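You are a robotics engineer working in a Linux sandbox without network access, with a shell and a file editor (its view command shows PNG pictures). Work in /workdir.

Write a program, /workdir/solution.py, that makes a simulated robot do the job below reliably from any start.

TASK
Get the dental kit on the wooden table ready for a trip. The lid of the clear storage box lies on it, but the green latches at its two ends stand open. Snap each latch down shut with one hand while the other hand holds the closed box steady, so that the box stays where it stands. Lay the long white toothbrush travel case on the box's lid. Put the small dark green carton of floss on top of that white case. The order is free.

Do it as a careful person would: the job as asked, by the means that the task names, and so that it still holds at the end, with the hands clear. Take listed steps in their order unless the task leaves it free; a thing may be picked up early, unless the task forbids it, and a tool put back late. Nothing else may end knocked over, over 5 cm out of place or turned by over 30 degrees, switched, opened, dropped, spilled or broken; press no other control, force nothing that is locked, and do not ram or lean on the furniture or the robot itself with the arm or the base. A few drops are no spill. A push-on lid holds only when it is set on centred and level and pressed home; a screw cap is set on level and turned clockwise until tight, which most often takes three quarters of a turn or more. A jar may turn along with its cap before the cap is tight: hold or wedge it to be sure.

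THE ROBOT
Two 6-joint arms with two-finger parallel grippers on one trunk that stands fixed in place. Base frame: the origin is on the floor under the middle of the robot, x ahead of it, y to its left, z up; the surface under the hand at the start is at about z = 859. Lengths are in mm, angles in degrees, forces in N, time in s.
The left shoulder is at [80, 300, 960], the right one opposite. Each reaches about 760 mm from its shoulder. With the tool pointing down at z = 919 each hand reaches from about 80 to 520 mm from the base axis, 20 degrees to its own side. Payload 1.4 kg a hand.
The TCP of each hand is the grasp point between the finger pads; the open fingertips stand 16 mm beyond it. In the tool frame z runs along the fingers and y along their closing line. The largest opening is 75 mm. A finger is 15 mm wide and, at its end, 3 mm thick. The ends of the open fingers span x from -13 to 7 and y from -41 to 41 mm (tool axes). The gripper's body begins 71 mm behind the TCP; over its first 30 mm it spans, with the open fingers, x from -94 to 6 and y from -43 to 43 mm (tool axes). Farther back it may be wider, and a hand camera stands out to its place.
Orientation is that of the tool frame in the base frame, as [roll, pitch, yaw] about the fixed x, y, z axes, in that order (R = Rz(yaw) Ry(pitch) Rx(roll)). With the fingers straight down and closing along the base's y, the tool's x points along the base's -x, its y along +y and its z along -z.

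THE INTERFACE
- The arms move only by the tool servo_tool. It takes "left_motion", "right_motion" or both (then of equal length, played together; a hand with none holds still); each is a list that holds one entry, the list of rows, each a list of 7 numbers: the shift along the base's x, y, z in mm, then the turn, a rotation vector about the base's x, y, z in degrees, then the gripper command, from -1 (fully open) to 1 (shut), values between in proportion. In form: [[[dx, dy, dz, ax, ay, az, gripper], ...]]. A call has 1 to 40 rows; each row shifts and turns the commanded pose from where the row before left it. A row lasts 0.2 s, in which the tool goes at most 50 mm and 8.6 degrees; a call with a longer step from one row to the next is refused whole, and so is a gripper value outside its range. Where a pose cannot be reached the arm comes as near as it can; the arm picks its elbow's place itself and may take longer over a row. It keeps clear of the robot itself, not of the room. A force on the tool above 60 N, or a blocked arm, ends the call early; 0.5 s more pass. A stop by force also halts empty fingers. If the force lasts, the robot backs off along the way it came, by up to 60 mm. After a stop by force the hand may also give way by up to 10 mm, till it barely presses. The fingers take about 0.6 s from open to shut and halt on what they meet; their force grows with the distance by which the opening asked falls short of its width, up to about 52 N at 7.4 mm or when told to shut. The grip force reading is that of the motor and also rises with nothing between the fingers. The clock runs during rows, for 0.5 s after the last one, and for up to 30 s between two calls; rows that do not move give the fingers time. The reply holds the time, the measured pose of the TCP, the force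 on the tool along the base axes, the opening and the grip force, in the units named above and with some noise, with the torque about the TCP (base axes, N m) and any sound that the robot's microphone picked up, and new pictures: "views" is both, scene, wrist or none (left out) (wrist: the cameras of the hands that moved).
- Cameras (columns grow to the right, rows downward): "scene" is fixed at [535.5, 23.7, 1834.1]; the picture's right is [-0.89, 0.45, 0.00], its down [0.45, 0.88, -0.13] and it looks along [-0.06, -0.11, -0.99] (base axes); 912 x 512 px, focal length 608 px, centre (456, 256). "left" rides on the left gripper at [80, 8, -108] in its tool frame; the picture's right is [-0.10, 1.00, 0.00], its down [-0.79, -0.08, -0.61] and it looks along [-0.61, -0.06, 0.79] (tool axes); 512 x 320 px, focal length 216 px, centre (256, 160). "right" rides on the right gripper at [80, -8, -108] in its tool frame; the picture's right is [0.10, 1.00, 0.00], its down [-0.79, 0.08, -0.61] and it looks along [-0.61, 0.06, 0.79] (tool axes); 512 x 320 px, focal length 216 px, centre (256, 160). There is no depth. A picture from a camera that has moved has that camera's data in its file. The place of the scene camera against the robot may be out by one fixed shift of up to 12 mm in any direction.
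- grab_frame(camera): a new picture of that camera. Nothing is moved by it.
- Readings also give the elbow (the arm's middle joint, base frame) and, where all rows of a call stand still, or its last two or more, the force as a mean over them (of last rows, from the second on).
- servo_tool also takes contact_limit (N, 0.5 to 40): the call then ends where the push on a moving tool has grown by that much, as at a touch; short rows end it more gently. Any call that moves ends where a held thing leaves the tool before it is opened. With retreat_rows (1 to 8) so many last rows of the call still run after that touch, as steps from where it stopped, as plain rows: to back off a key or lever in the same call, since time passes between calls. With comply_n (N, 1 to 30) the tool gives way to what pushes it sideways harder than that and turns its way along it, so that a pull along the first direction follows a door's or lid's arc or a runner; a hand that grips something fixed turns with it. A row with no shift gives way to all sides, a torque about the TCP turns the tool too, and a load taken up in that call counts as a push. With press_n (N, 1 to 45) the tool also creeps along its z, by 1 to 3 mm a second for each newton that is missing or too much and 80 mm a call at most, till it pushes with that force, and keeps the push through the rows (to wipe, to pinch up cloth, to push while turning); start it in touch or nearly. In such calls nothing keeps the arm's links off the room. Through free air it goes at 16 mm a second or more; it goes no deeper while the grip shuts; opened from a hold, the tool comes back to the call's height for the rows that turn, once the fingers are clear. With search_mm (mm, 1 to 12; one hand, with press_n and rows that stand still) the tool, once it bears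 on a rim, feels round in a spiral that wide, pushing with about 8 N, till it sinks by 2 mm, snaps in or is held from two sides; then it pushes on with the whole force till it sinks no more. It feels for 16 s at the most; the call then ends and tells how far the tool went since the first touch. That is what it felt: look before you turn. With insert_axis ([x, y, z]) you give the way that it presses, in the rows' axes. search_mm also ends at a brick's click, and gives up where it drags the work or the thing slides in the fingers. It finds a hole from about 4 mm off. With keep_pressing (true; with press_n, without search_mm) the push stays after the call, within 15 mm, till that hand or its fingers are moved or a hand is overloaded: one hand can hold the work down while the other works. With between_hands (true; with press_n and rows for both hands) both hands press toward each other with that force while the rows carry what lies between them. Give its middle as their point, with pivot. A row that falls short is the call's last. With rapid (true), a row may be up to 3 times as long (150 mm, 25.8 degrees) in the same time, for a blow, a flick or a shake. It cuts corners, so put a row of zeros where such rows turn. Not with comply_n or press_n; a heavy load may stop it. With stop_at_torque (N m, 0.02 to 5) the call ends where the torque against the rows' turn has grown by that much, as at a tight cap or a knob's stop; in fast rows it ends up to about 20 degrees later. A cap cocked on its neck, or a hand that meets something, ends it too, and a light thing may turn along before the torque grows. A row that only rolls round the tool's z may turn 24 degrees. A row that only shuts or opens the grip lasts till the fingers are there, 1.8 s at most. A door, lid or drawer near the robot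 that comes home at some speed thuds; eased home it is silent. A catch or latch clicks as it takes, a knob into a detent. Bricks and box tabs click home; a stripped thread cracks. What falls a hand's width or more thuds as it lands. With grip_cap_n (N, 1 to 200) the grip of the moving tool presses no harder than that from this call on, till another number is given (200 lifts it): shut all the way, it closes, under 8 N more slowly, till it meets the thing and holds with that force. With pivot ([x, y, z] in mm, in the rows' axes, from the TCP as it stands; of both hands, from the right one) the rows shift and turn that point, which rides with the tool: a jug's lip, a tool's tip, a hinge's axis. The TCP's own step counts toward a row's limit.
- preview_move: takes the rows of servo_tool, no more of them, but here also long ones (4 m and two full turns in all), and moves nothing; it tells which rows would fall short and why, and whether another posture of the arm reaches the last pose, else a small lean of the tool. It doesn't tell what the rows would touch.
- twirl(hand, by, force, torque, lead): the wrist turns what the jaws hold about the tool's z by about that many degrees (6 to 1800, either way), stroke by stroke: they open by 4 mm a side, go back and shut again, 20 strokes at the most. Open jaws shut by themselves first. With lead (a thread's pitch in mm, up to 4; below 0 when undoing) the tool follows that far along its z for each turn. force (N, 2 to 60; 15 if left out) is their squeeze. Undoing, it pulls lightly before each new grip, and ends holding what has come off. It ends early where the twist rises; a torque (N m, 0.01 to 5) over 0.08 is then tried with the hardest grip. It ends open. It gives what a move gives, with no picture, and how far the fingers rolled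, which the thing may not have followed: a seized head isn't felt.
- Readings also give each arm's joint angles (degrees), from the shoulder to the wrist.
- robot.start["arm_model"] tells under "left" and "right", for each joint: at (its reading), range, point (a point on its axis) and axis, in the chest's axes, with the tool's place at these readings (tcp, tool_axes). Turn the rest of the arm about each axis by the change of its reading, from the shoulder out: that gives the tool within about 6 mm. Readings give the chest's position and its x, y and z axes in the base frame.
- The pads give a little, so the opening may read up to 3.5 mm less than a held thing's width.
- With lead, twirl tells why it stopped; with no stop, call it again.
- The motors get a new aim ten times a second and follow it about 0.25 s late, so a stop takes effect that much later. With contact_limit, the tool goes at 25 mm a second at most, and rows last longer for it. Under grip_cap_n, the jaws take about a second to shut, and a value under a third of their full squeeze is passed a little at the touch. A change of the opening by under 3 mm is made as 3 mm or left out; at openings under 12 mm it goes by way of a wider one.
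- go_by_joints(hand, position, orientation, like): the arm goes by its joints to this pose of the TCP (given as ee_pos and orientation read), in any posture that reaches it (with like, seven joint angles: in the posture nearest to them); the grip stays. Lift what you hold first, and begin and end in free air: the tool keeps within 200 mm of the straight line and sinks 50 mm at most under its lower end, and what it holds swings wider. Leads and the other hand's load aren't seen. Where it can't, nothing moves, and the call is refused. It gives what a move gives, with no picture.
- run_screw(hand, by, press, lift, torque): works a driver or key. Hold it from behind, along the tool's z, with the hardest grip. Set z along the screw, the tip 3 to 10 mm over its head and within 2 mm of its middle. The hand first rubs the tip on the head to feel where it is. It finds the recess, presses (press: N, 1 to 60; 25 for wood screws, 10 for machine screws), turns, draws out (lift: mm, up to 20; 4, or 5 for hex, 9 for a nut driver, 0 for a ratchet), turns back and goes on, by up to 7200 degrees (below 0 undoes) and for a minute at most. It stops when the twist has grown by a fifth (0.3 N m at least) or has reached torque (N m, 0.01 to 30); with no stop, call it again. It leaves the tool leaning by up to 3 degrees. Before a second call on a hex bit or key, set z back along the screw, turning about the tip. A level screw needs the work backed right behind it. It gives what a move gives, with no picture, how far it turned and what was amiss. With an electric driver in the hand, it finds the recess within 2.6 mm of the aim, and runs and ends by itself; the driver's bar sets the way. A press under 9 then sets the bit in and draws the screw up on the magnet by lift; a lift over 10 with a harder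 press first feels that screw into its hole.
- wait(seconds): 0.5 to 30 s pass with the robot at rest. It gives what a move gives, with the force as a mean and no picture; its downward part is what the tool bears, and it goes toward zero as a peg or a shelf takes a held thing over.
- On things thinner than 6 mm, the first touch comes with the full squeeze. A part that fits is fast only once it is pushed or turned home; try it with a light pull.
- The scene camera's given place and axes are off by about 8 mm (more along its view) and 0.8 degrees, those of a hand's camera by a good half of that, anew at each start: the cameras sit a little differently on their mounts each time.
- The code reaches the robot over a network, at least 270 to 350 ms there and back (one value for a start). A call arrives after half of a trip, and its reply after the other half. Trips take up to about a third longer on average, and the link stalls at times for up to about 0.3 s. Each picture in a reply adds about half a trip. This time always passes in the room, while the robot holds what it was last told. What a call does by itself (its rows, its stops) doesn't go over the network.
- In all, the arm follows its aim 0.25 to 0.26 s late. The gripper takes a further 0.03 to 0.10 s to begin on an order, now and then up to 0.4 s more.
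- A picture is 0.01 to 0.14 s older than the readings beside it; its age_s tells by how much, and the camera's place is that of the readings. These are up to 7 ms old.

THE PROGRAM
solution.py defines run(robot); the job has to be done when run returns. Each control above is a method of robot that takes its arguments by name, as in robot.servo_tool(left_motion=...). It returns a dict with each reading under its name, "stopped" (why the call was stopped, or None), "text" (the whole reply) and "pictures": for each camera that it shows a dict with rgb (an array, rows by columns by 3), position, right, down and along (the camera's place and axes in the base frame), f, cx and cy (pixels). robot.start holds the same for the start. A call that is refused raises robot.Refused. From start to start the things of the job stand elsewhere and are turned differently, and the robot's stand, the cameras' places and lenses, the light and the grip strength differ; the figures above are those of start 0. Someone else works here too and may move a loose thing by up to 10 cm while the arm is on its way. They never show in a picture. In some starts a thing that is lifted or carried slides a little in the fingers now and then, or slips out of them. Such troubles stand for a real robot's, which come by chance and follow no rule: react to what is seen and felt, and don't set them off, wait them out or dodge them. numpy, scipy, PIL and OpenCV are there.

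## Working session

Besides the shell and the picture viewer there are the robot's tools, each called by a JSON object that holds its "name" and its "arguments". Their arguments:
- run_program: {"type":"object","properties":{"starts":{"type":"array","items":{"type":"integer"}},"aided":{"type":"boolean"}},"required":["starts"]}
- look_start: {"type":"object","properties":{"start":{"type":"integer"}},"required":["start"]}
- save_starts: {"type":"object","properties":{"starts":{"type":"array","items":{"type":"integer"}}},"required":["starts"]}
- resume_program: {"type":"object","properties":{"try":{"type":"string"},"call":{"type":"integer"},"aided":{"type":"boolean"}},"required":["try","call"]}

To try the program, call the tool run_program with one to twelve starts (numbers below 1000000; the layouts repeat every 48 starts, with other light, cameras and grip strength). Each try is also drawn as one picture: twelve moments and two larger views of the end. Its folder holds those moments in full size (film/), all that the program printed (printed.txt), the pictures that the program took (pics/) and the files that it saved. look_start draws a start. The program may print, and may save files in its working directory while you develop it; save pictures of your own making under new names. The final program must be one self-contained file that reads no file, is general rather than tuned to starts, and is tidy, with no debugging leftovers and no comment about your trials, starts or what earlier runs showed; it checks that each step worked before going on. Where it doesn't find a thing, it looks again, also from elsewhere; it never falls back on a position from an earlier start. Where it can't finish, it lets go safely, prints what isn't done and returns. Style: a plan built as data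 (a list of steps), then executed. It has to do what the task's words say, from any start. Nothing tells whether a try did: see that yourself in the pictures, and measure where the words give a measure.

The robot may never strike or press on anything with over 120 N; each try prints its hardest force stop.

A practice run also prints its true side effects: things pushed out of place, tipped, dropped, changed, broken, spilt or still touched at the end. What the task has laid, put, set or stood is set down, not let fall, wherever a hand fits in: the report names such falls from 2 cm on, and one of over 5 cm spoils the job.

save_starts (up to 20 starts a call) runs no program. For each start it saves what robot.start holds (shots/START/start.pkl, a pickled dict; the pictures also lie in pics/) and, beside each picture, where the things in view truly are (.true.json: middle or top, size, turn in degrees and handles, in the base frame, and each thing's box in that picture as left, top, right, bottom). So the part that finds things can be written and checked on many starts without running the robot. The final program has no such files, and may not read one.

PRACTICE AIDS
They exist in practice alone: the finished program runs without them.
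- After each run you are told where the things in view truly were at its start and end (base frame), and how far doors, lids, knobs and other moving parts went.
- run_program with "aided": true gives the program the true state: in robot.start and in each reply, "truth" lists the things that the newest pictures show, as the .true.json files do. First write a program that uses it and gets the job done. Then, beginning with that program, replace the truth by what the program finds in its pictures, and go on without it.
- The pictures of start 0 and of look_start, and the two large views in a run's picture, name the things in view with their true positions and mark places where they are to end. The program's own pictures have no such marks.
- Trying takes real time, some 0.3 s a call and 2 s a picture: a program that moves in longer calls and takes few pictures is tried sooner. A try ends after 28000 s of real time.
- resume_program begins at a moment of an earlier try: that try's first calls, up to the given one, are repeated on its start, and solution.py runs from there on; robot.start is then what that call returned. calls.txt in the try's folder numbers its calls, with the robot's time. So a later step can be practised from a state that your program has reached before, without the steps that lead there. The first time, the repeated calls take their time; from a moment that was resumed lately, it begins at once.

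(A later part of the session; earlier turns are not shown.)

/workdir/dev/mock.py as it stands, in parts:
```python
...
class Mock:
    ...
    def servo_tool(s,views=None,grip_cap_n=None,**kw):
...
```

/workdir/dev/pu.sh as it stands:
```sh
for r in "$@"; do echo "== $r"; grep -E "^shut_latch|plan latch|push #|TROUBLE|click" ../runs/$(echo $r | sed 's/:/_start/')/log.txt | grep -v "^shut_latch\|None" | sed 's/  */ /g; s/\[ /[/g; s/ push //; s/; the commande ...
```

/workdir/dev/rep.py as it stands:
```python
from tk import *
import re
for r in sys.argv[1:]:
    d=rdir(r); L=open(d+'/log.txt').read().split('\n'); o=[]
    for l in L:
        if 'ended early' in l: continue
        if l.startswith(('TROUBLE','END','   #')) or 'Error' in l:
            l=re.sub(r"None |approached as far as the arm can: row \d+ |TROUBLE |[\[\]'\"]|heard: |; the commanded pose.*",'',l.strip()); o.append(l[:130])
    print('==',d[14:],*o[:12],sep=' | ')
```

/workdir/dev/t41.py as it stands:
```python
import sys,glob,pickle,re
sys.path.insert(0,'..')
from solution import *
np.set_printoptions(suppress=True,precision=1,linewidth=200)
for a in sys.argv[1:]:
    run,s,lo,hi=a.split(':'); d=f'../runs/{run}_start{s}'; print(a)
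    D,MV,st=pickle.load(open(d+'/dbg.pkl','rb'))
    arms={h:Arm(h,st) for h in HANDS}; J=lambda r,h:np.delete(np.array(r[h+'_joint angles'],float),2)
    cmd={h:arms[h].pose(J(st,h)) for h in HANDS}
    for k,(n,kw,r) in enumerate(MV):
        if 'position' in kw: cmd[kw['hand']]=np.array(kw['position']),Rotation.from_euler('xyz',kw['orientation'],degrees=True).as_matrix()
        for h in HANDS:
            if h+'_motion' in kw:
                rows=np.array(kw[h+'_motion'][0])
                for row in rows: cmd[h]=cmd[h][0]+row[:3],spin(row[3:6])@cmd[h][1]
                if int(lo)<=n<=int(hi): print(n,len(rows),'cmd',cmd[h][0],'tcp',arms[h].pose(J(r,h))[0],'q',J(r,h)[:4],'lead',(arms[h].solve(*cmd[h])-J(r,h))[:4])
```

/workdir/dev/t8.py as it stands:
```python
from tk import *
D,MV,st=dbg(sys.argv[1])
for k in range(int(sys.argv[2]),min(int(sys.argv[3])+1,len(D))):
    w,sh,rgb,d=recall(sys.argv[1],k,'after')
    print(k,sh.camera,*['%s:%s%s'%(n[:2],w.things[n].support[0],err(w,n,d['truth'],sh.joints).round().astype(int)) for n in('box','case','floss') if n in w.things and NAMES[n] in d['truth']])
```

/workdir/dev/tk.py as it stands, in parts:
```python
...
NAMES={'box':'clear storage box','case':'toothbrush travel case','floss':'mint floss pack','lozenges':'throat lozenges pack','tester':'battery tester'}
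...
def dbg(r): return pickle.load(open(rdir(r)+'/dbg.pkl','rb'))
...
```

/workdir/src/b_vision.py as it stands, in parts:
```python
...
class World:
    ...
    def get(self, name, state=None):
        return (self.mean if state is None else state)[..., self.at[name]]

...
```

{"name": "run_program", "arguments": {"starts": [96,97,98,99,100,101,102,103,104,105,106,107], "aided": true}}

```text
start 96: the program ran to its end; ended at 283 s after 112 calls; force stops 0; side effects: none; picture: runs/034_start96/film.png
truly, at the start (base frame, mm): clear storage box middle [530.0, -64.0, 894.0], turned -166.0 degrees; clear box front latch middle [501.0, 75.0, 941.0], turned to 90.0 degrees (shut 0.0, open 90.0); clear box back latch middle [568.0, -200.0, 941.0], turned to 90.0 degrees (shut 0.0, open 90.0); toothbrush travel case middle [553.0, -347.0, 875.0], turned 84.0 degrees; clear box lid middle [530.0, -64.0, 935.0], turned -166.0 degrees; mint floss pack middle [471.0, 200.0, 868.0], turned -138.0 degrees; floss picks box middle [539.0, -103.0, 878.0], turned -166.0 degrees; toothbrush middle [562.0, -69.0, 901.0], turned -166.0 degrees; throat lozenges pack middle [620.0, 112.0, 878.0], turned 173.0 degrees; whitening strips box middle [499.0, 0.0, 878.0], turned -166.0 degrees; guest towel middle [588.0, -559.0, 859.0], its own corners [[351.0, -373.0, 860.0], [311.0, -662.0, 862.0], [808.0, -734.0, 860.0], [848.0, -445.0, 860.0]], 100% lying open; battery tester button middle [753.0, -289.0, 879.0], slid to -0.0 (shut 0.0, open 2.0); cotton scarf middle [708.0, 484.0, 859.0], its own corners [[485.0, 765.0, 860.0], [434.0, 271.0, 861.0], [929.0, 207.0, 860.0], [980.0, 701.0, 860.0]], 100% lying open; battery tester middle [771.0, -279.0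, 870.0], turned -105.0 degrees; rechargeable battery middle [763.0, -125.0, 870.0], turned -93.0 degrees; rechargeable battery middle [767.0, -94.0, 870.0], turned -97.0 degrees
truly, at the end (base frame, mm): clear storage box middle [530.0, -63.0, 894.0], turned -167.0 degrees; clear box front latch middle [504.0, 67.0, 922.0], turned to -0.0 degrees (shut 0.0, open 90.0); clear box back latch middle [566.0, -192.0, 922.0], turned to -0.0 degrees (shut 0.0, open 90.0); toothbrush travel case middle [520.0, -59.0, 956.0], turned 178.0 degrees; clear box lid middle [530.0, -63.0, 935.0], turned -167.0 degrees; mint floss pack middle [521.0, -56.0, 981.0], turned -110.0 degrees; guest towel middle [588.0, -559.0, 859.0], its own corners [[351.0, -373.0, 860.0], [311.0, -662.0, 862.0], [808.0, -734.0, 860.0], [848.0, -445.0, 860.0]], 100% lying open; floss picks box middle [539.0, -102.0, 878.0], turned -167.0 degrees
truly, parts that move: clear box front latch turns from 0 (shut) to 90 (open) degrees: 90 at the start, -0 to 90 on the way, -0 at the end; clear box back latch turns from 0 (shut) to 90 (open) degrees: 90 at the start, -0 to 90 on the way, -0 at the end; battery tester button slides from 0 (shut) to 2 (open) mm: -0 at the start, -0 to -0 on the way, -0 at the end

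start 97: the program ran to its end; ended at 252 s after 102 calls; force stops 0; side effects: none; picture: runs/034_start97/film.png
truly, at the start (base frame, mm): clear storage box middle [603.0, 62.0, 893.0], turned -175.0 degrees; clear box front latch middle [596.0, 203.0, 940.0], turned to 90.0 degrees (shut 0.0, open 90.0); clear box back latch middle [621.0, -79.0, 940.0], turned to 90.0 degrees (shut 0.0, open 90.0); toothbrush travel case middle [713.0, -183.0, 874.0], turned -14.0 degrees; clear box lid middle [603.0, 62.0, 934.0], turned -175.0 degrees; mint floss pack middle [448.0, 179.0, 867.0], turned -176.0 degrees; whitening strips box middle [582.0, 130.0, 877.0], turned -175.0 degrees; throat lozenges pack middle [654.0, 277.0, 879.0], turned -175.0 degrees; guest towel middle [699.0, -460.0, 859.0], its own corners [[429.0, -327.0, 859.0], [450.0, -618.0, 861.0], [951.0, -587.0, 859.0], [930.0, -296.0, 860.0]], 100% lying open; toothbrush middle [634.0, 53.0, 901.0], turned -175.0 degrees; floss picks box middle [607.0, 22.0, 877.0], turned -175.0 degrees; cotton scarf middle [604.0, 585.0, 858.0], its own corners [[328.0, 815.0, 859.0], [379.0, 321.0, 860.0], [877.0, 359.0, 859.0], [826.0, 853.0, 859.0]], 100% lying open; rechargeable battery middle [769.0, 155.0, 869.0], turned -89.0 degrees; rechargeable battery middle [771.0, 124.0, 869.0], turned -85.0 degrees; battery tester button middle [806.0, -162.0, 878.0], slid to -0.0 (shut 0.0, open 2.0); rechargeable battery middle [774.0, 93.0, 869.0], turned -81.0 degrees
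truly, at the end (base frame, mm): clear storage box middle [603.0, 61.0, 893.0], turned -175.0 degrees; clear box front latch middle [597.0, 194.0, 921.0], turned to -0.0 degrees (shut 0.0, open 90.0); clear box back latch middle [620.0, -71.0, 921.0], turned to -0.0 degrees (shut 0.0, open 90.0); toothbrush travel case middle [593.0, 71.0, 955.0], turned -10.0 degrees; clear box lid middle [603.0, 61.0, 934.0], turned -175.0 degrees; mint floss pack middle [592.0, 74.0, 981.0], turned -108.0 degrees; cotton scarf middle [604.0, 585.0, 858.0], its own corners [[328.0, 815.0, 859.0], [379.0, 321.0, 860.0], [877.0, 359.0, 859.0], [826.0, 853.0, 859.0]], 100% lying open; throat lozenges pack middle [654.0, 277.0, 879.0], turned -175.0 degrees
truly, parts that move: clear box front latch turns from 0 (shut) to 90 (open) degrees: 90 at the start, -0 to 90 on the way, -0 at the end; clear box back latch turns from 0 (shut) to 90 (open) degrees: 90 at the start, -0 to 90 on the way, -0 at the end; battery tester button slides from 0 (shut) to 2 (open) mm: -0 at the start, -0 to -0 on the way, -0 at the end

start 98: the program ran to its end; ended at 262 s after 104 calls; force stops 0; side effects: none; picture: runs/034_start98/film.png
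truly, at the start (base frame, mm): clear storage box middle [549.0, 41.0, 905.0], turned 175.0 degrees; clear box front latch middle [565.0, 182.0, 952.0], turned to 90.0 degrees (shut 0.0, open 90.0); clear box back latch middle [542.0, -100.0, 952.0], turned to 90.0 degrees (shut 0.0, open 90.0); toothbrush travel case middle [627.0, -166.0, 887.0], turned -108.0 degrees; clear box lid middle [549.0, 41.0, 946.0], turned 175.0 degrees; mint floss pack middle [486.0, 274.0, 879.0], turned 0.0 degrees; whitening strips box middle [540.0, 112.0, 889.0], turned 175.0 degrees; throat lozenges pack middle [648.0, 264.0, 891.0], turned 179.0 degrees; toothbrush middle [578.0, 27.0, 912.0], turned 175.0 degrees; floss picks box middle [546.0, 1.0, 889.0], turned 175.0 degrees; guest towel middle [632.0, -474.0, 870.0], its own corners [[378.0, -313.0, 871.0], [367.0, -604.0, 873.0], [868.0, -627.0, 871.0], [879.0, -335.0, 871.0]], 100% lying open; cotton scarf middle [649.0, 575.0, 870.0], its own corners [[399.0, 833.0, 871.0], [397.0, 337.0, 872.0], [897.0, 321.0, 871.0], [898.0, 818.0, 871.0]], 100% lying open; rechargeable battery middle [767.0, 130.0, 881.0], turned -95.0 degrees; rechargeable battery middle [766.0, 99.0, 881.0], turned -91.0 degrees; rechargeable battery middle [765.0, 68.0, 881.0], turned -87.0 degrees; battery dish middle [765.0, 52.0, 879.0], turned -91.0 degrees
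truly, at the end (base frame, mm): clear storage box middle [550.0, 41.0, 905.0], turned 175.0 degrees; clear box front latch middle [566.0, 173.0, 933.0], turned to -0.0 degrees (shut 0.0, open 90.0); clear box back latch middle [544.0, -92.0, 933.0], turned to -0.0 degrees (shut 0.0, open 90.0); toothbrush travel case middle [541.0, 32.0, 968.0], turned -46.0 degrees; clear box lid middle [550.0, 41.0, 946.0], turned 175.0 degrees; mint floss pack middle [541.0, 34.0, 994.0], turned 9.0 degrees; guest towel middle [632.0, -474.0, 870.0], its own corners [[378.0, -313.0, 871.0], [367.0, -604.0, 873.0], [868.0, -627.0, 871.0], [879.0, -335.0, 871.0]], 100% lying open; whitening strips box middle [541.0, 112.0, 889.0], turned 175.0 degrees; throat lozenges pack middle [648.0, 264.0, 891.0], turned 179.0 degrees
truly, parts that move: clear box front latch turns from 0 (shut) to 90 (open) degrees: 90 at the start, -0 to 90 on the way, -0 at the end; clear box back latch turns from 0 (shut) to 90 (open) degrees: 90 at the start, -0 to 90 on the way, -0 at the end; battery tester button slides from 0 (shut) to 2 (open) mm: -0 at the start, -0 to -0 on the way, -0 at the end

start 99: the program ran to its end; ended at 255 s after 105 calls; force stops 0; side effects: none; picture: runs/034_start99/film.png
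truly, at the start (base frame, mm): clear storage box middle [566.0, 60.0, 896.0], turned 139.0 degrees; clear box front latch middle [663.0, 164.0, 943.0], turned to 90.0 degrees (shut 0.0, open 90.0); clear box back latch middle [477.0, -50.0, 943.0], turned to 90.0 degrees (shut 0.0, open 90.0); toothbrush travel case middle [469.0, -220.0, 878.0], turned -133.0 degrees; clear box lid middle [566.0, 60.0, 937.0], turned 139.0 degrees; mint floss pack middle [501.0, 273.0, 870.0], turned -23.0 degrees; throat lozenges pack middle [601.0, 239.0, 882.0], turned 175.0 degrees; whitening strips box middle [601.0, 123.0, 880.0], turned 139.0 degrees; floss picks box middle [540.0, 30.0, 880.0], turned 139.0 degrees; guest towel middle [628.0, -505.0, 861.0], its own corners [[385.0, -327.0, 862.0], [355.0, -617.0, 864.0], [854.0, -673.0, 862.0], [884.0, -383.0, 862.0]], 100% lying open; toothbrush middle [581.0, 31.0, 903.0], turned 139.0 degrees; battery tester button middle [784.0, -230.0, 881.0], slid to -0.0 (shut 0.0, open 2.0); cotton scarf middle [715.0, 541.0, 861.0], its own corners [[483.0, 815.0, 862.0], [448.0, 319.0, 863.0], [945.0, 271.0, 862.0], [980.0, 766.0, 862.0]], 100% lying open; battery tester middle [802.0, -219.0, 872.0], turned -103.0 degrees
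truly, at the end (base frame, mm): clear storage box middle [576.0, 66.0, 896.0], turned 140.0 degrees; clear box front latch middle [666.0, 164.0, 924.0], turned to -0.0 degrees (shut 0.0, open 90.0); clear box back latch middle [494.0, -38.0, 924.0], turned to -0.0 degrees (shut 0.0, open 90.0); toothbrush travel case middle [563.0, 57.0, 959.0], turned -47.0 degrees; clear box lid middle [576.0, 66.0, 937.0], turned 140.0 degrees; mint floss pack middle [561.0, 57.0, 986.0], turned 11.0 degrees; throat lozenges pack middle [601.0, 239.0, 882.0], turned 175.0 degrees; guest towel middle [628.0, -505.0, 861.0], its own corners [[385.0, -327.0, 862.0], [355.0, -617.0, 864.0], [854.0, -673.0, 862.0], [884.0, -383.0, 862.0]], 100% lying open
truly, parts that move: clear box front latch turns from 0 (shut) to 90 (open) degrees: 90 at the start, -0 to 90 on the way, -0 at the end; clear box back latch turns from 0 (shut) to 90 (open) degrees: 90 at the start, 0 to 90 on the way, -0 at the end; battery tester button slides from 0 (shut) to 2 (open) mm: -0 at the start, -0 to -0 on the way, -0 at the end

start 100: the program ran to its end; ended at 251 s after 104 calls; force stops 0; side effects: none; picture: runs/034_start100/film.png
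truly, at the start (base frame, mm): clear storage box middle [552.0, 52.0, 901.0], turned 163.0 degrees; clear box front latch middle [599.0, 186.0, 948.0], turned to 90.0 degrees (shut 0.0, open 90.0); clear box back latch middle [515.0, -84.0, 948.0], turned to 90.0 degrees (shut 0.0, open 90.0); toothbrush travel case middle [491.0, -228.0, 882.0], turned 13.0 degrees; clear box lid middle [552.0, 52.0, 942.0], turned 163.0 degrees; mint floss pack middle [405.0, 143.0, 875.0], turned -23.0 degrees; throat lozenges pack middle [556.0, 235.0, 887.0], turned 176.0 degrees; whitening strips box middle [559.0, 123.0, 885.0], turned 163.0 degrees; guest towel middle [598.0, -509.0, 867.0], its own corners [[354.0, -333.0, 867.0], [326.0, -623.0, 869.0], [825.0, -674.0, 867.0], [853.0, -384.0, 868.0]], 100% lying open; floss picks box middle [540.0, 14.0, 885.0], turned 163.0 degrees; toothbrush middle [577.0, 32.0, 909.0], turned 163.0 degrees; battery tester button middle [751.0, -232.0, 886.0], slid to -0.0 (shut 0.0, open 2.0); cotton scarf middle [674.0, 538.0, 867.0], its own corners [[439.0, 810.0, 867.0], [410.0, 314.0, 868.0], [907.0, 271.0, 867.0], [937.0, 766.0, 867.0]], 100% lying open; battery tester middle [769.0, -221.0, 877.0], turned -102.0 degrees; rechargeable battery middle [755.0, -67.0, 877.0], turned -90.0 degrees; rechargeable battery middle [766.0, 87.0, 877.0], turned -98.0 degrees
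truly, at the end (base frame, mm): clear storage box middle [554.0, 53.0, 901.0], turned 163.0 degrees; clear box front latch middle [599.0, 178.0, 929.0], turned to -0.0 degrees (shut 0.0, open 90.0); clear box back latch middle [519.0, -76.0, 929.0], turned to -0.0 degrees (shut 0.0, open 90.0); toothbrush travel case middle [537.0, 46.0, 964.0], turned -32.0 degrees; clear box lid middle [554.0, 53.0, 942.0], turned 163.0 degrees; mint floss pack middle [538.0, 49.0, 990.0], turned 14.0 degrees; throat lozenges pack middle [556.0, 235.0, 887.0], turned 176.0 degrees; guest towel middle [598.0, -509.0, 867.0], its own corners [[354.0, -333.0, 867.0], [326.0, -623.0, 869.0], [825.0, -674.0, 867.0], [853.0, -384.0, 868.0]], 100% lying open; whitening strips box middle [561.0, 124.0, 885.0], turned 163.0 degrees
truly, parts that move: clear box front latch turns from 0 (shut) to 90 (open) degrees: 90 at the start, -0 to 90 on the way, -0 at the end; clear box back latch turns from 0 (shut) to 90 (open) degrees: 90 at the start, -0 to 90 on the way, -0 at the end; battery tester button slides from 0 (shut) to 2 (open) mm: -0 at the start, -0 to -0 on the way, -0 at the end

start 101: the program ran to its end; ended at 270 s after 109 calls; force stops 0; side effects: none; picture: runs/034_start101/film.png
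truly, at the start (base frame, mm): clear storage box middle [494.0, -52.0, 902.0], turned -168.0 degrees; clear box front latch middle [469.0, 88.0, 949.0], turned to 90.0 degrees (shut 0.0, open 90.0); clear box back latch middle [529.0, -189.0, 949.0], turned to 90.0 degrees (shut 0.0, open 90.0); toothbrush travel case middle [451.0, -313.0, 883.0], turned 97.0 degrees; clear box lid middle [494.0, -52.0, 943.0], turned -168.0 degrees; mint floss pack middle [424.0, 200.0, 876.0], turned 107.0 degrees; throat lozenges pack middle [493.0, 174.0, 888.0], turned -178.0 degrees; floss picks box middle [502.0, -91.0, 886.0], turned -168.0 degrees; whitening strips box middle [465.0, 14.0, 886.0], turned -168.0 degrees; toothbrush middle [526.0, -57.0, 910.0], turned -168.0 degrees; cotton scarf middle [580.0, 488.0, 868.0], its own corners [[317.0, 732.0, 868.0], [342.0, 236.0, 869.0], [842.0, 249.0, 868.0], [816.0, 745.0, 868.0]], 100% lying open; guest towel middle [621.0, -560.0, 868.0], its own corners [[358.0, -413.0, 868.0], [364.0, -704.0, 870.0], [866.0, -699.0, 868.0], [861.0, -408.0, 869.0]], 100% lying open; battery tester button middle [743.0, -268.0, 887.0], slid to -0.0 (shut 0.0, open 2.0)
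truly, at the end (base frame, mm): clear storage box middle [494.0, -52.0, 902.0], turned -168.0 degrees; clear box front latch middle [471.0, 79.0, 930.0], turned to -0.0 degrees (shut 0.0, open 90.0); clear box back latch middle [527.0, -181.0, 930.0], turned to -0.0 degrees (shut 0.0, open 90.0); toothbrush travel case middle [490.0, -49.0, 965.0], turned 179.0 degrees; clear box lid middle [494.0, -52.0, 943.0], turned -168.0 degrees; mint floss pack middle [489.0, -41.0, 991.0], turned 85.0 degrees; throat lozenges pack middle [493.0, 174.0, 888.0], turned -178.0 degrees; cotton scarf middle [580.0, 488.0, 868.0], its own corners [[317.0, 732.0, 868.0], [342.0, 236.0, 869.0], [842.0, 249.0, 868.0], [816.0, 745.0, 868.0]], 100% lying open; floss picks box middle [502.0, -91.0, 886.0], turned -168.0 degrees; guest towel middle [621.0, -560.0, 868.0], its own corners [[358.0, -413.0, 868.0], [364.0, -704.0, 870.0], [866.0, -699.0, 868.0], [861.0, -408.0, 869.0]], 100% lying open; whitening strips box middle [465.0, 13.0, 886.0], turned -168.0 degrees; toothbrush middle [526.0, -58.0, 910.0], turned -168.0 degrees
truly, parts that move: clear box front latch turns from 0 (shut) to 90 (open) degrees: 90 at the start, -0 to 90 on the way, -0 at the end; clear box back latch turns from 0 (shut) to 90 (open) degrees: 90 at the start, -0 to 90 on the way, -0 at the end; battery tester button slides from 0 (shut) to 2 (open) mm: -0 at the start, -0 to -0 on the way, -0 at the end

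start 102: the program ran to its end; ended at 270 s after 104 calls; force stops 0; side effects: none; picture: runs/034_start102/film.png
truly, at the start (base frame, mm): clear storage box middle [572.0, -86.0, 886.0], turned 139.0 degrees; clear box front latch middle [669.0, 17.0, 933.0], turned to 90.0 degrees (shut 0.0, open 90.0); clear box back latch middle [483.0, -197.0, 933.0], turned to 90.0 degrees (shut 0.0, open 90.0); toothbrush travel case middle [619.0, -279.0, 867.0], turned -86.0 degrees; clear box lid middle [572.0, -86.0, 927.0], turned 139.0 degrees; mint floss pack middle [497.0, 195.0, 860.0], turned 161.0 degrees; floss picks box middle [546.0, -117.0, 870.0], turned 139.0 degrees; toothbrush middle [587.0, -115.0, 893.0], turned 139.0 degrees; throat lozenges pack middle [640.0, 149.0, 871.0], turned -177.0 degrees; cotton scarf middle [665.0, 504.0, 851.0], its own corners [[398.0, 744.0, 852.0], [431.0, 248.0, 853.0], [930.0, 268.0, 852.0], [897.0, 764.0, 852.0]], 100% lying open; whitening strips box middle [607.0, -24.0, 870.0], turned 139.0 degrees; guest towel middle [723.0, -544.0, 851.0], its own corners [[458.0, -401.0, 852.0], [467.0, -692.0, 854.0], [969.0, -679.0, 852.0], [960.0, -388.0, 852.0]], 100% lying open; battery tester button middle [840.0, -250.0, 871.0], slid to -0.0 (shut 0.0, open 2.0)
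truly, at the end (base frame, mm): clear storage box middle [571.0, -87.0, 886.0], turned 140.0 degrees; clear box front latch middle [661.0, 11.0, 914.0], turned to -0.0 degrees (shut 0.0, open 90.0); clear box back latch middle [489.0, -192.0, 914.0], turned to -0.0 degrees (shut 0.0, open 90.0); toothbrush travel case middle [558.0, -87.0, 948.0], turned -48.0 degrees; clear box lid middle [571.0, -87.0, 927.0], turned 140.0 degrees; mint floss pack middle [527.0, -96.0, 974.0], turned 53.0 degrees; floss picks box middle [546.0, -117.0, 870.0], turned 140.0 degrees; toothbrush middle [587.0, -115.0, 893.0], turned 140.0 degrees
truly, parts that move: clear box front latch turns from 0 (shut) to 90 (open) degrees: 90 at the start, -0 to 90 on the way, -0 at the end; clear box back latch turns from 0 (shut) to 90 (open) degrees: 90 at the start, -0 to 90 on the way, -0 at the end; battery tester button slides from 0 (shut) to 2 (open) mm: -0 at the start, -0 to -0 on the way, -0 at the end

start 103: the program ran to its end; ended at 271 s after 109 calls; force stops 0; side effects: none; picture: runs/034_start103/film.png
truly, at the start (base frame, mm): clear storage box middle [516.0, 17.0, 900.0], turned 172.0 degrees; clear box front latch middle [542.0, 156.0, 947.0], turned to 90.0 degrees (shut 0.0, open 90.0); clear box back latch middle [501.0, -124.0, 947.0], turned to 90.0 degrees (shut 0.0, open 90.0); toothbrush travel case middle [448.0, -256.0, 882.0], turned 45.0 degrees; clear box lid middle [516.0, 17.0, 941.0], turned 172.0 degrees; mint floss pack middle [405.0, 172.0, 875.0], turned -128.0 degrees; whitening strips box middle [511.0, 88.0, 884.0], turned 172.0 degrees; throat lozenges pack middle [638.0, 176.0, 887.0], turned 174.0 degrees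; cotton scarf middle [632.0, 489.0, 866.0], its own corners [[405.0, 767.0, 866.0], [361.0, 273.0, 868.0], [858.0, 216.0, 866.0], [901.0, 710.0, 866.0]], 100% lying open; guest towel middle [527.0, -555.0, 866.0], its own corners [[287.0, -373.0, 866.0], [252.0, -662.0, 869.0], [750.0, -727.0, 866.0], [785.0, -437.0, 867.0]], 100% lying open; toothbrush middle [544.0, 1.0, 908.0], turned 172.0 degrees; floss picks box middle [510.0, -23.0, 884.0], turned 172.0 degrees; battery tester button middle [688.0, -283.0, 885.0], slid to -0.0 (shut 0.0, open 2.0); battery tester middle [707.0, -272.0, 876.0], turned -104.0 degrees; rechargeable battery middle [712.0, 36.0, 876.0], turned -100.0 degrees; rechargeable battery middle [709.0, 5.0, 876.0], turned -96.0 degrees
truly, at the end (base frame, mm): clear storage box middle [517.0, 18.0, 900.0], turned 172.0 degrees; clear box front latch middle [541.0, 149.0, 929.0], turned to -0.0 degrees (shut 0.0, open 90.0); clear box back latch middle [503.0, -115.0, 929.0], turned to -0.0 degrees (shut 0.0, open 90.0); toothbrush travel case middle [517.0, 15.0, 963.0], turned 162.0 degrees; clear box lid middle [517.0, 18.0, 941.0], turned 172.0 degrees; mint floss pack middle [518.0, 12.0, 990.0], turned -112.0 degrees; guest towel middle [527.0, -555.0, 866.0], its own corners [[287.0, -373.0, 866.0], [252.0, -662.0, 869.0], [750.0, -727.0, 866.0], [785.0, -437.0, 867.0]], 100% lying open; cotton scarf middle [632.0, 489.0, 866.0], its own corners [[405.0, 767.0, 866.0], [361.0, 273.0, 868.0], [858.0, 216.0, 866.0], [901.0, 710.0, 866.0]], 100% lying open; whitening strips box middle [512.0, 89.0, 884.0], turned 172.0 degrees
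truly, parts that move: clear box front latch turns from 0 (shut) to 90 (open) degrees: 90 at the start, 0 to 90 on the way, -0 at the end; clear box back latch turns from 0 (shut) to 90 (open) degrees: 90 at the start, -0 to 90 on the way, -0 at the end; battery tester button slides from 0 (shut) to 2 (open) mm: -0 at the start, -0 to -0 on the way, -0 at the end

start 104: the program ran to its end; ended at 270 s after 107 calls; force stops 0; side effects: none; picture: runs/034_start104/film.png
truly, at the start (base frame, mm): clear storage box middle [524.0, -66.0, 886.0], turned -140.0 degrees; clear box front latch middle [437.0, 46.0, 933.0], turned to 90.0 degrees (shut 0.0, open 90.0); clear box back latch middle [619.0, -171.0, 933.0], turned to 90.0 degrees (shut 0.0, open 90.0); toothbrush travel case middle [500.0, -278.0, 868.0], turned -96.0 degrees; clear box lid middle [524.0, -66.0, 927.0], turned -140.0 degrees; mint floss pack middle [450.0, 161.0, 861.0], turned -151.0 degrees; throat lozenges pack middle [628.0, 151.0, 873.0], turned 174.0 degrees; floss picks box middle [550.0, -97.0, 870.0], turned -140.0 degrees; whitening strips box middle [468.0, -22.0, 870.0], turned -140.0 degrees; toothbrush middle [555.0, -56.0, 894.0], turned -140.0 degrees; guest towel middle [600.0, -518.0, 852.0], its own corners [[362.0, -334.0, 852.0], [324.0, -623.0, 855.0], [821.0, -692.0, 852.0], [859.0, -402.0, 853.0]], 100% lying open; cotton scarf middle [714.0, 525.0, 852.0], its own corners [[489.0, 805.0, 852.0], [441.0, 311.0, 854.0], [937.0, 250.0, 852.0], [985.0, 744.0, 852.0]], 100% lying open
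truly, at the end (base frame, mm): clear storage box middle [525.0, -66.0, 886.0], turned -140.0 degrees; clear box front latch middle [444.0, 40.0, 914.0], turned to -0.0 degrees (shut 0.0, open 90.0); clear box back latch middle [614.0, -165.0, 914.0], turned to -0.0 degrees (shut 0.0, open 90.0); toothbrush travel case middle [519.0, -60.0, 949.0], turned -122.0 degrees; clear box lid middle [525.0, -66.0, 927.0], turned -140.0 degrees; mint floss pack middle [513.0, -52.0, 976.0], turned 146.0 degrees; guest towel middle [600.0, -518.0, 852.0], its own corners [[362.0, -334.0, 852.0], [324.0, -623.0, 855.0], [821.0, -692.0, 852.0], [859.0, -402.0, 853.0]], 100% lying open
truly, parts that move: clear box front latch turns from 0 (shut) to 90 (open) degrees: 90 at the start, -0 to 90 on the way, -0 at the end; clear box back latch turns from 0 (shut) to 90 (open) degrees: 90 at the start, -0 to 90 on the way, -0 at the end; battery tester button slides from 0 (shut) to 2 (open) mm: -0 at the start, -0 to -0 on the way, -0 at the end

start 105: the program ran to its end; ended at 271 s after 110 calls; force stops 0; side effects: kit brush tipped; picture: runs/034_start105/film.png
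truly, at the start (base frame, mm): clear storage box middle [516.0, 36.0, 892.0], turned -123.0 degrees; clear box front latch middle [400.0, 117.0, 939.0], turned to 90.0 degrees (shut 0.0, open 90.0); clear box back latch middle [638.0, -36.0, 939.0], turned to 90.0 degrees (shut 0.0, open 90.0); toothbrush travel case middle [494.0, -182.0, 873.0], turned 72.0 degrees; clear box lid middle [516.0, 36.0, 932.0], turned -123.0 degrees; mint floss pack middle [579.0, 294.0, 866.0], turned 3.0 degrees; throat lozenges pack middle [564.0, 248.0, 877.0], turned 179.0 degrees; whitening strips box middle [449.0, 61.0, 876.0], turned -123.0 degrees; guest towel middle [593.0, -449.0, 857.0], its own corners [[340.0, -286.0, 857.0], [327.0, -577.0, 860.0], [829.0, -603.0, 857.0], [842.0, -311.0, 858.0]], 100% lying open; toothbrush middle [542.0, 55.0, 899.0], turned -123.0 degrees; floss picks box middle [549.0, 14.0, 876.0], turned -123.0 degrees; rechargeable battery middle [732.0, 155.0, 867.0], turned -95.0 degrees; cotton scarf middle [617.0, 600.0, 857.0], its own corners [[369.0, 860.0, 857.0], [364.0, 363.0, 859.0], [863.0, 345.0, 857.0], [868.0, 842.0, 858.0]], 100% lying open; rechargeable battery middle [731.0, 124.0, 867.0], turned -91.0 degrees; rechargeable battery middle [730.0, 93.0, 867.0], turned -87.0 degrees; battery dish middle [730.0, 77.0, 866.0], turned -91.0 degrees
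truly, at the end (base frame, mm): clear storage box middle [514.0, 34.0, 892.0], turned -126.0 degrees; clear box front latch middle [410.0, 117.0, 920.0], turned to -0.0 degrees (shut 0.0, open 90.0); clear box back latch middle [624.0, -41.0, 920.0], turned to -0.0 degrees (shut 0.0, open 90.0); toothbrush travel case middle [515.0, 32.0, 955.0], turned 75.0 degrees; clear box lid middle [514.0, 34.0, 932.0], turned -126.0 degrees; mint floss pack middle [509.0, 34.0, 981.0], turned -9.0 degrees; throat lozenges pack middle [564.0, 248.0, 877.0], turned 179.0 degrees; guest towel middle [593.0, -449.0, 857.0], its own corners [[340.0, -286.0, 857.0], [327.0, -577.0, 860.0], [829.0, -603.0, 857.0], [842.0, -311.0, 858.0]], 100% lying open; whitening strips box middle [446.0, 63.0, 876.0], turned -126.0 degrees; cotton scarf middle [617.0, 600.0, 857.0], its own corners [[369.0, 860.0, 857.0], [364.0, 363.0, 859.0], [863.0, 345.0, 857.0], [868.0, 842.0, 858.0]], 100% lying open
truly, parts that move: clear box front latch turns from 0 (shut) to 90 (open) degrees: 90 at the start, 0 to 90 on the way, -0 at the end; clear box back latch turns from 0 (shut) to 90 (open) degrees: 90 at the start, -0 to 90 on the way, -0 at the end; battery tester button slides from 0 (shut) to 2 (open) mm: -0 at the start, -0 to -0 on the way, -0 at the end

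start 106: the program ran to its end; ended at 239 s after 100 calls; force stops 0; side effects: none; picture: runs/034_start106/film.png
truly, at the start (base frame, mm): clear storage box middle [476.0, 69.0, 889.0], turned 162.0 degrees; clear box front latch middle [525.0, 202.0, 936.0], turned to 90.0 degrees (shut 0.0, open 90.0); clear box back latch middle [437.0, -67.0, 936.0], turned to 90.0 degrees (shut 0.0, open 90.0); toothbrush travel case middle [460.0, -139.0, 870.0], turned -92.0 degrees; clear box lid middle [476.0, 69.0, 930.0], turned 162.0 degrees; mint floss pack middle [446.0, 293.0, 864.0], turned 120.0 degrees; throat lozenges pack middle [552.0, 274.0, 876.0], turned -174.0 degrees; whitening strips box middle [484.0, 140.0, 873.0], turned 162.0 degrees; toothbrush middle [501.0, 48.0, 897.0], turned 162.0 degrees; floss picks box middle [464.0, 31.0, 873.0], turned 162.0 degrees; guest towel middle [668.0, -414.0, 855.0], its own corners [[396.0, -284.0, 855.0], [420.0, -574.0, 858.0], [921.0, -538.0, 855.0], [897.0, -247.0, 856.0]], 100% lying open; rechargeable battery middle [730.0, 202.0, 865.0], turned -88.0 degrees; rechargeable battery middle [733.0, 171.0, 865.0], turned -84.0 degrees; cotton scarf middle [561.0, 630.0, 855.0], its own corners [[282.0, 856.0, 855.0], [339.0, 363.0, 857.0], [837.0, 407.0, 855.0], [780.0, 900.0, 855.0]], 100% lying open; rechargeable battery middle [736.0, 140.0, 865.0], turned -80.0 degrees; battery dish middle [738.0, 124.0, 863.0], turned -84.0 degrees
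truly, at the end (base frame, mm): clear storage box middle [477.0, 70.0, 889.0], turned 162.0 degrees; clear box front latch middle [522.0, 195.0, 918.0], turned to -0.0 degrees (shut 0.0, open 90.0); clear box back latch middle [441.0, -58.0, 918.0], turned to -0.0 degrees (shut 0.0, open 90.0); toothbrush travel case middle [483.0, 67.0, 952.0], turned -21.0 degrees; clear box lid middle [477.0, 70.0, 930.0], turned 162.0 degrees; mint floss pack middle [484.0, 65.0, 978.0], turned 90.0 degrees; throat lozenges pack middle [552.0, 274.0, 876.0], turned -174.0 degrees; whitening strips box middle [484.0, 141.0, 873.0], turned 162.0 degrees; cotton scarf middle [561.0, 630.0, 855.0], its own corners [[282.0, 856.0, 855.0], [339.0, 363.0, 857.0], [837.0, 407.0, 855.0], [780.0, 900.0, 855.0]], 100% lying open; guest towel middle [668.0, -414.0, 855.0], its own corners [[396.0, -284.0, 855.0], [420.0, -574.0, 858.0], [921.0, -538.0, 855.0], [897.0, -247.0, 856.0]], 100% lying open; floss picks box middle [464.0, 32.0, 873.0], turned 162.0 degrees; toothbrush middle [502.0, 49.0, 897.0], turned 162.0 degrees
truly, parts that move: clear box front latch turns from 0 (shut) to 90 (open) degrees: 90 at the start, -0 to 90 on the way, -0 at the end; clear box back latch turns from 0 (shut) to 90 (open) degrees: 90 at the start, -0 to 90 on the way, -0 at the end; battery tester button slides from 0 (shut) to 2 (open) mm: -0 at the start, -0 to -0 on the way, -0 at the end

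start 107: the program ran to its end; ended at 310 s after 126 calls; force stops 0; side effects: none; picture: runs/034_start107/film.png
truly, at the start (base frame, mm): clear storage box middle [523.0, -49.0, 885.0], turned -100.0 degrees; clear box front latch middle [384.0, -19.0, 932.0], turned to 90.0 degrees (shut 0.0, open 90.0); clear box back latch middle [663.0, -70.0, 932.0], turned to 90.0 degrees (shut 0.0, open 90.0); toothbrush travel case middle [573.0, -217.0, 866.0], turned 101.0 degrees; clear box lid middle [523.0, -49.0, 926.0], turned -100.0 degrees; mint floss pack middle [475.0, 166.0, 860.0], turned -115.0 degrees; throat lozenges pack middle [569.0, 205.0, 870.0], turned 179.0 degrees; whitening strips box middle [451.0, -51.0, 869.0], turned -100.0 degrees; floss picks box middle [562.0, -56.0, 869.0], turned -100.0 degrees; toothbrush middle [540.0, -22.0, 893.0], turned -100.0 degrees; cotton scarf middle [656.0, 515.0, 851.0], its own corners [[404.0, 771.0, 851.0], [406.0, 275.0, 853.0], [906.0, 263.0, 851.0], [904.0, 760.0, 851.0]], 100% lying open; guest towel middle [647.0, -534.0, 851.0], its own corners [[391.0, -375.0, 851.0], [383.0, -666.0, 854.0], [884.0, -685.0, 851.0], [893.0, -394.0, 852.0]], 100% lying open; battery tester button middle [783.0, -249.0, 870.0], slid to -0.0 (shut 0.0, open 2.0); battery tester middle [800.0, -236.0, 861.0], turned -99.0 degrees; rechargeable battery middle [775.0, -84.0, 861.0], turned -87.0 degrees; rechargeable battery middle [777.0, 71.0, 861.0], turned -95.0 degrees
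truly, at the end (base frame, mm): clear storage box middle [520.0, -52.0, 885.0], turned -102.0 degrees; clear box front latch middle [391.0, -20.0, 914.0], turned to -0.0 degrees (shut 0.0, open 90.0); clear box back latch middle [651.0, -73.0, 914.0], turned to -0.0 degrees (shut 0.0, open 90.0); toothbrush travel case middle [513.0, -39.0, 948.0], turned 83.0 degrees; clear box lid middle [520.0, -52.0, 926.0], turned -102.0 degrees; mint floss pack middle [507.0, -36.0, 974.0], turned -159.0 degrees; throat lozenges pack middle [569.0, 205.0, 870.0], turned 179.0 degrees; whitening strips box middle [448.0, -52.0, 869.0], turned -102.0 degrees
truly, parts that move: clear box front latch turns from 0 (shut) to 90 (open) degrees: 90 at the start, -0 to 90 on the way, -0 at the end; clear box back latch turns from 0 (shut) to 90 (open) degrees: 90 at the start, -0 to 90 on the way, -0 at the end; battery tester button slides from 0 (shut) to 2 (open) mm: -0 at the start, -0 to -0 on the way, -0 at the end
```

```bash
cd /workdir/dev && sh pu.sh 034:105 034:99 034:107; python3 rep.py $(for i in 96 97 98 100 101 102 103 104 106; do echo 034:$i; done); sed -n '/^put (.floss/,/^withdraw/p' ../runs/034_start102/log.txt | cut -c1-170; python3 t8.py 034:102 26 34 | cut -c1-100; python3 - <<'E'
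from tk import *
D,MV,st=dbg('034:105'); last=None
for k,d in enumerate(D):
    t=d['truth'].get('toothbrush'); b=d['truth'][NAMES['box']]
    x=(t['centre'],t['yaw'],t['tilt'],t['size'],b['centre'],b['yaw'],b['tilt'])
    if x!=last: print(k,d['shot'][1]['call'],x)
    last=x
E
```

```text
== 034:105
 plan latch A left right 0 [-31.9 -32.9 87.7 0.7] [47.8 -1.8 -10.6 -15.6 -119.3]
#30 [1.4 8.7 -26.8] [0 4 1] [-19.8 -114.8 -4.7] [0 0 25]
#31 [2.5 5.1 -27.8] [0 1 -3] [-19.9 -115.3 -4.8] [-1 0 24]
 plan latch B right left 0 [54.9 -23.7 -40.1 8.7] [-5.3 -17.9 80.6 8.6 -172.7]
#51 [10. 5.8 -20.4] [4 2 1] [9.4 -182.8 -7.8] [-1 0 29]
#52 [10.3 2.8 -21.1] [-1 7 0] [8.5 -183.7 -7.5] [1 -2 27]
== 034:99
 plan latch A left right 0 [-44.7 -33.3 59. -8.1] [13.1 -13.4 -83.1 -8. -199.9]
#34 [-7.7 10.3 -22.1] [0 8 2] [-7.3 -206.2 -3.7] [-2 -5 28]
#35 [-7.6 7. -23.6] [-5 0 0] [-7.7 -207.1 -4.3] [-2 -6 26]
 plan latch B right left 0 [32.9 -25.5 -88.1 -0.8] [-44.8 -14.2 26.7 16.9 -135.1]
#54 [-1.1 7.6 -26.6] [1 8 0] [20.6 -135.3 -4.5] [2 1 25]
#55 [-2. 3.1 -27.4] [4 8 -3] [20.3 -136.4 -4.7] [3 0 24]
== 034:107
 plan latch A left right 0 [-5.7 -31.1 -166.9 -0.6] [52.5 -1.9 -2.7 -7.5 -124.5]
#30 [1.3 8.9 -27.1] [-1 4 0] [-10.3 -123.9 -5.4] [1 -2 23]
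#31 [1.2 5.7 -28.7] [1 5 1] [-11.3 -125.3 -5.6] [0 2 22]
 plan latch B right left -1 [73.1 -23.9 16.3 22.6] [-5.2 -17.4 -161.7 22.1 -187.8]
#56 [21.4 11.5 -15.4] [1 3 2] [15.5 -193.8 -4.4] [1 0 28]
#57 [22. 7.9 -13.5] [1 2 -1] [16.2 -195. -4.3] [-4 -7 25]
#58 [22.6 6.6 -12.3] [1 8 1] [15.8 -195.5 -4.8] [-1 -2 28]
#59 [22.6 5.2 -12.7] [2 5 1] [15.7 -196.2 -4.2] [-2 -1 28]
#60 [22.9 3.7 -12.9] [6 -10 2] [16.4 -197.3 -4.1] [-2 -1 28]
TROUBLE a move ended early (stopped in row 4 (right hand): the held thing left the tool
== | 034_start96 | #31 click | #52 click | END #112 cpu 44
== | 034_start97 | #31 click | #50 click | END #102 cpu 37
== | 034_start98 | #32 click | #53 click | END #104 cpu 39
== | 034_start100 | #30 click | #50 click | END #104 cpu 41
== | 034_start101 | #34 click | #55 click | END #109 cpu 37
== | 034_start102 | #33 click | #54 click | END #104 cpu 38
== | 034_start103 | #31 click | #53 click | END #109 cpu 43
== | 034_start104 | #31 click | #52 click | END #107 cpu 44
== | 034_start106 | #31 click | #51 click | END #100 cpu 38
put ('floss', 'case') #79 cpu 29
   plan ('left', 'floss', 'case', 0) 26 [-45.4  -2.7  -4.    3.6   0.  -17.1  15.6]
   plan ('left', 'floss', 'case', 2) 44 [ -45.3    4.7   11.4   -2.8    0.   -14.1 -187.9]
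   plan ('left', 'floss', 'case', 3) 30 [-45.5  -2.3  -2.2   4.2   0.  -26.4 110.7]
   25 observe #82 left [['floss']] [ 2.7 -0.8 -0. ] lo 86/77/1 fl 100/80/2 fl 100/80/1 
   go left #84 err [-1.4 -0.5  0.6] F [ 0.4 -0.8 -1.6]
   26 observe #85 left [['floss']] [-0.5 -1.3 -0.5] lo 77/67/0 fl 100/77/1 fl 100/76/1 
   go left #88 err [ 1.1  1.2 -1.1] F [ 6.4 -5.4 -0.5]
   27 observe #89 left [['floss']] [ 0.3 -0.3  0.4] lo 95/66/0 fl 100/78/1 fl 100/76/1 
   fingers 0 43.7 4.3
   width 43.7 #90
   go left #91 err [ 0.3  1.1 -1.6] F [-4.2  3.9 -1.1]
   width 43.7 #91
   28 observe #92 scene [['case']]  bo 98/78/0 lo 91/87/0 te 96/71/0 ca 98/98/0 ca 98/98/0 
   width 41.9 #93
   29 observe #94 left [['floss']] [ 1.1  1.  -4.4] bo 84/25/2 ca!46/58/1 ca!46/58/1 ca!46/58/1 ca!46/58/1 ca!46/58/1 fl 100/89/7 fl 83/71/1 
   go left #96 err [-0.4 -0.5 -1.5] F [ 5.  -4.3  1. ]
   30 observe #97 left [['floss']] [-0.8 -0.3  2.8] ca!34/46/8 ca!33/40/3 ca!26/43/4 ca!32/48/9 ca!29/42/3 fl 97/89/0 fl 97/88/0 
   width 42.6 #97
   go left #98 err [ 1.  -2.1  5.3] F [ 5.1 -4.4  2.8]
   width 42.1 #98
release ('left', 'floss', 'case') #98 cpu 36
   fingers 64 64.2 0.0
   go left #100 err [-0.2 -0.2 -1.1] F [ 3.9 -4.3  1.3]
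search ('floss', 'case') #100 cpu 36
   31 observe #102 scene [{'case', 'lozenges', 'box', 'floss', 'tester'}]  bo 98/80/0 bo 98/80/0 lo 88/86/0 lo 80/86/0 fl 93/87/2 fl 93/87/0 ca!20/89/0 ca 96/95/0 te 96/7
withdraw () #102 cpu 36
26 left bo:t[ 1 -6  9 -1] ca:b[-5 -3  4  0] fl:t[-5  0  4  1]
27 left bo:t[ 0 -6  9 -1] ca:b[-5 -3  4  0] fl:t[-5 -1  4  0]
28 scene bo:t[ 1 -6  9 -1] ca:b[-5 -3  4  0] fl:l[-5 -2  3  0]
29 left bo:t[ 0 -6  8 -1] ca:b[-9  2  3  0] fl:l[-1 -6 -2  2]
30 left bo:t[ 0 -6  8 -1] ca:b[-11   4   3   0] fl:l[-1 -6  3  3]
31 scene bo:t[ 1 -6  8 -1] ca:b[-5 -3  3  0] fl:c[-4 -4  3  0]
32 scene bo:t[ 1 -6  8 -1] ca:b[-5 -3  3  0] fl:c[-4 -3  3  0]
33 scene bo:t[ 1 -6  8 -1] ca:b[-4 -3  3  0] fl:c[-4 -3  3  0]
0 0 ([542.0, 55.0, 899.0], -123.0, 0, [12.0, 184.0, 18.0], [516.0, 36.0, 892.0], -123.0, 0)
17 39 ([505.0, 37.0, 897.0], 63.0, 90, [12.0, 184.0, 18.0], [521.0, 35.0, 892.0], -124.0, 0)
20 60 ([498.0, 37.0, 897.0], 60.0, 90, [12.0, 184.0, 18.0], [514.0, 34.0, 892.0], -126.0, 0)
25 76 ([498.0, 37.0, 897.0], 58.0, 90, [12.0, 184.0, 18.0], [514.0, 34.0, 892.0], -126.0, 0)
26 81 ([498.0, 37.0, 897.0], 60.0, 90, [12.0, 184.0, 18.0], [514.0, 34.0, 892.0], -126.0, 0)
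```

```bash
cd /workdir/dev && python3 show.py 3 1 after 034:102/28,29,30; python3 - <<'E'
from tk import *
D,MV,st=dbg('034:102')
for k in range(27,32):
    T=D[k]['truth']; print(k,*[(T[NAMES[n]]['centre'],T[NAMES[n]]['yaw'],T[NAMES[n]]['tilt'],T[NAMES[n]]['foot_top_z']) for n in('case','floss')])
E
python3 t41.py 034:102:91:98
cat > x5.py <<'E'
"""x5.py RUN:START from to : solution.py that repeats the recorded calls and prints truth after each"""
from tk import *
r,a,b=sys.argv[1],int(sys.argv[2]),int(sys.argv[3]); names=sys.argv[4].split(',')
calls=[(n,{**kw,'views':'scene'}) for n,kw,_ in dbg(r)[1] if a<n<=b and 'position' not in kw]
open('/workdir/solution.py','w').write(f'''CALLS={calls!r}
def run(robot):
    for n,kw in CALLS:
        r=robot.servo_tool(**kw); t=r['truth']
        if isinstance(t,dict): t=t.get('things',t)
        print(n,*[(x['name'][:8],x['centre'],x['yaw'],x['tilt']) for x in t if x['name'] in {names!r}],r['stopped'] or '')
''')
E
python3 x5.py 034:105 28 36 "toothbrush,clear storage box"; sed -n '/plan latch A/,/^shut_latch (.latch B/p' ../runs/034_start105/log.txt | cut -c1-110
```

```text
27 ([551.0, -79.0, 948.0], -48.0, 0, [932.0, 965.0]) ([497.0, 195.0, 860.0], 161.0, 0, [851.0, 869.0])
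28 ([551.0, -79.0, 948.0], -48.0, 0, [932.0, 965.0]) ([491.0, 184.0, 896.0], 162.0, 2, [886.0, 906.0])
29 ([555.0, -84.0, 948.0], -48.0, 0, [932.0, 965.0]) ([524.0, -87.0, 974.0], 55.0, 1, [964.0, 983.0])
30 ([557.0, -86.0, 948.0], -48.0, 0, [932.0, 965.0]) ([525.0, -95.0, 987.0], 54.0, 14, [974.0, 999.0])
31 ([558.0, -87.0, 948.0], -48.0, 0, [932.0, 965.0]) ([527.0, -96.0, 974.0], 53.0, 0, [965.0, 983.0])
034:102:91:98
91 4 cmd [486.1 167.  909.4] tcp [487.  170.2 911.6] q [28.8 41.3 68.7 73.6] lead [ 0.3  0.4 -0.3  0.2]
92 1 cmd [486.1 167.  909.4] tcp [487.  170.2 911.6] q [28.8 41.3 68.7 73.6] lead [ 0.3  0.4 -0.3  0.2]
93 18 cmd [513.3 -94.8 973.5] tcp [519.5 -93.6 992.9] q [41.  57.6 23.2 56.7] lead [ 0.3  2.1 -0.9  1.8]
94 1 cmd [513.3 -94.8 973.5] tcp [519.2 -93.9 992.9] q [41.  57.6 23.2 56.7] lead [ 0.3  2.1 -0.9  1.8]
95 11 cmd [ 516.6  -98.  1014. ] tcp [ 517.6  -96.8 1004.8] q [41.8 38.  63.3 23.8] lead [ 0.2 -1.2  0.9 -1.2]
96 3 cmd [ 515.6 -100.  1016.1] tcp [ 517.4  -98.6 1007.4] q [41.8 37.6 63.9 22.8] lead [ 0.2 -1.   0.5 -0.6]
97 1 cmd [ 515.6 -100.  1016.1] tcp [ 517.4  -98.6 1007.4] q [41.8 37.6 63.9 22.8] lead [ 0.2 -1.   0.5 -0.6]
98 7 cmd [517.3 -97.8 996.1] tcp [519.4 -99.9 996.4] q [41.9 37.1 68.2 17.6] lead [ 0.1 -0.6  0.8  0.1]
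   plan latch A left right 0 [-31.9 -32.9  87.7   0.7] [  47.8   -1.8  -10.6  -15.6 -119.3]
   14 observe #19 left [['box']] [-0.5 -0.8 -0.2] bo 99/94/0 bo 99/94/0 lo 80/86/0 fl 89/61/0 
   15 observe #21 right [] [0.6 0.  2.9] lo 100/92/0 
   go left #22 err [-1.8 -0.2 -1.3] F [-0.1  1.2  1.8]
   16 observe #23 left [] [ 0.1  0.5 -0.5] bo 100/96/0 lo 85/83/0 
   go right #24 err [-0.2  1.1  0.7] F [10.7  3.9  1.9]
   go left #27 err [-1.2  0.2  0.2] F [ 3.1  0.6 -0.1]
   go left #28 err [-0.  -1.1  1.3] F [-0.2  0.5  2.2]
   go left #29 err [-3.7  0.9 -4.8] F [-3.7  2.  -0.7]
   push #30 [  1.4   8.7 -26.8] [0 4 1] [ -19.8 -114.8   -4.7] [ 0  0 25]
   #31 None ['heard: click']
   push #31 [  2.5   5.1 -27.8] [ 0  1 -3] [ -19.9 -115.3   -4.8] [-1  0 24]
   go left #33 err [-1.   0.   0.3] F [ 3.2 -1.6 -0.1]
   go left #34 err [-1.2  1.1  0.3] F [-0.2 -0.7 -2. ]
   go right #35 err [ 1.8 -2.9 -2. ] F [-11.   -3.2  -1.4]
shut_latch ('latch B',) #35 cpu 15
```

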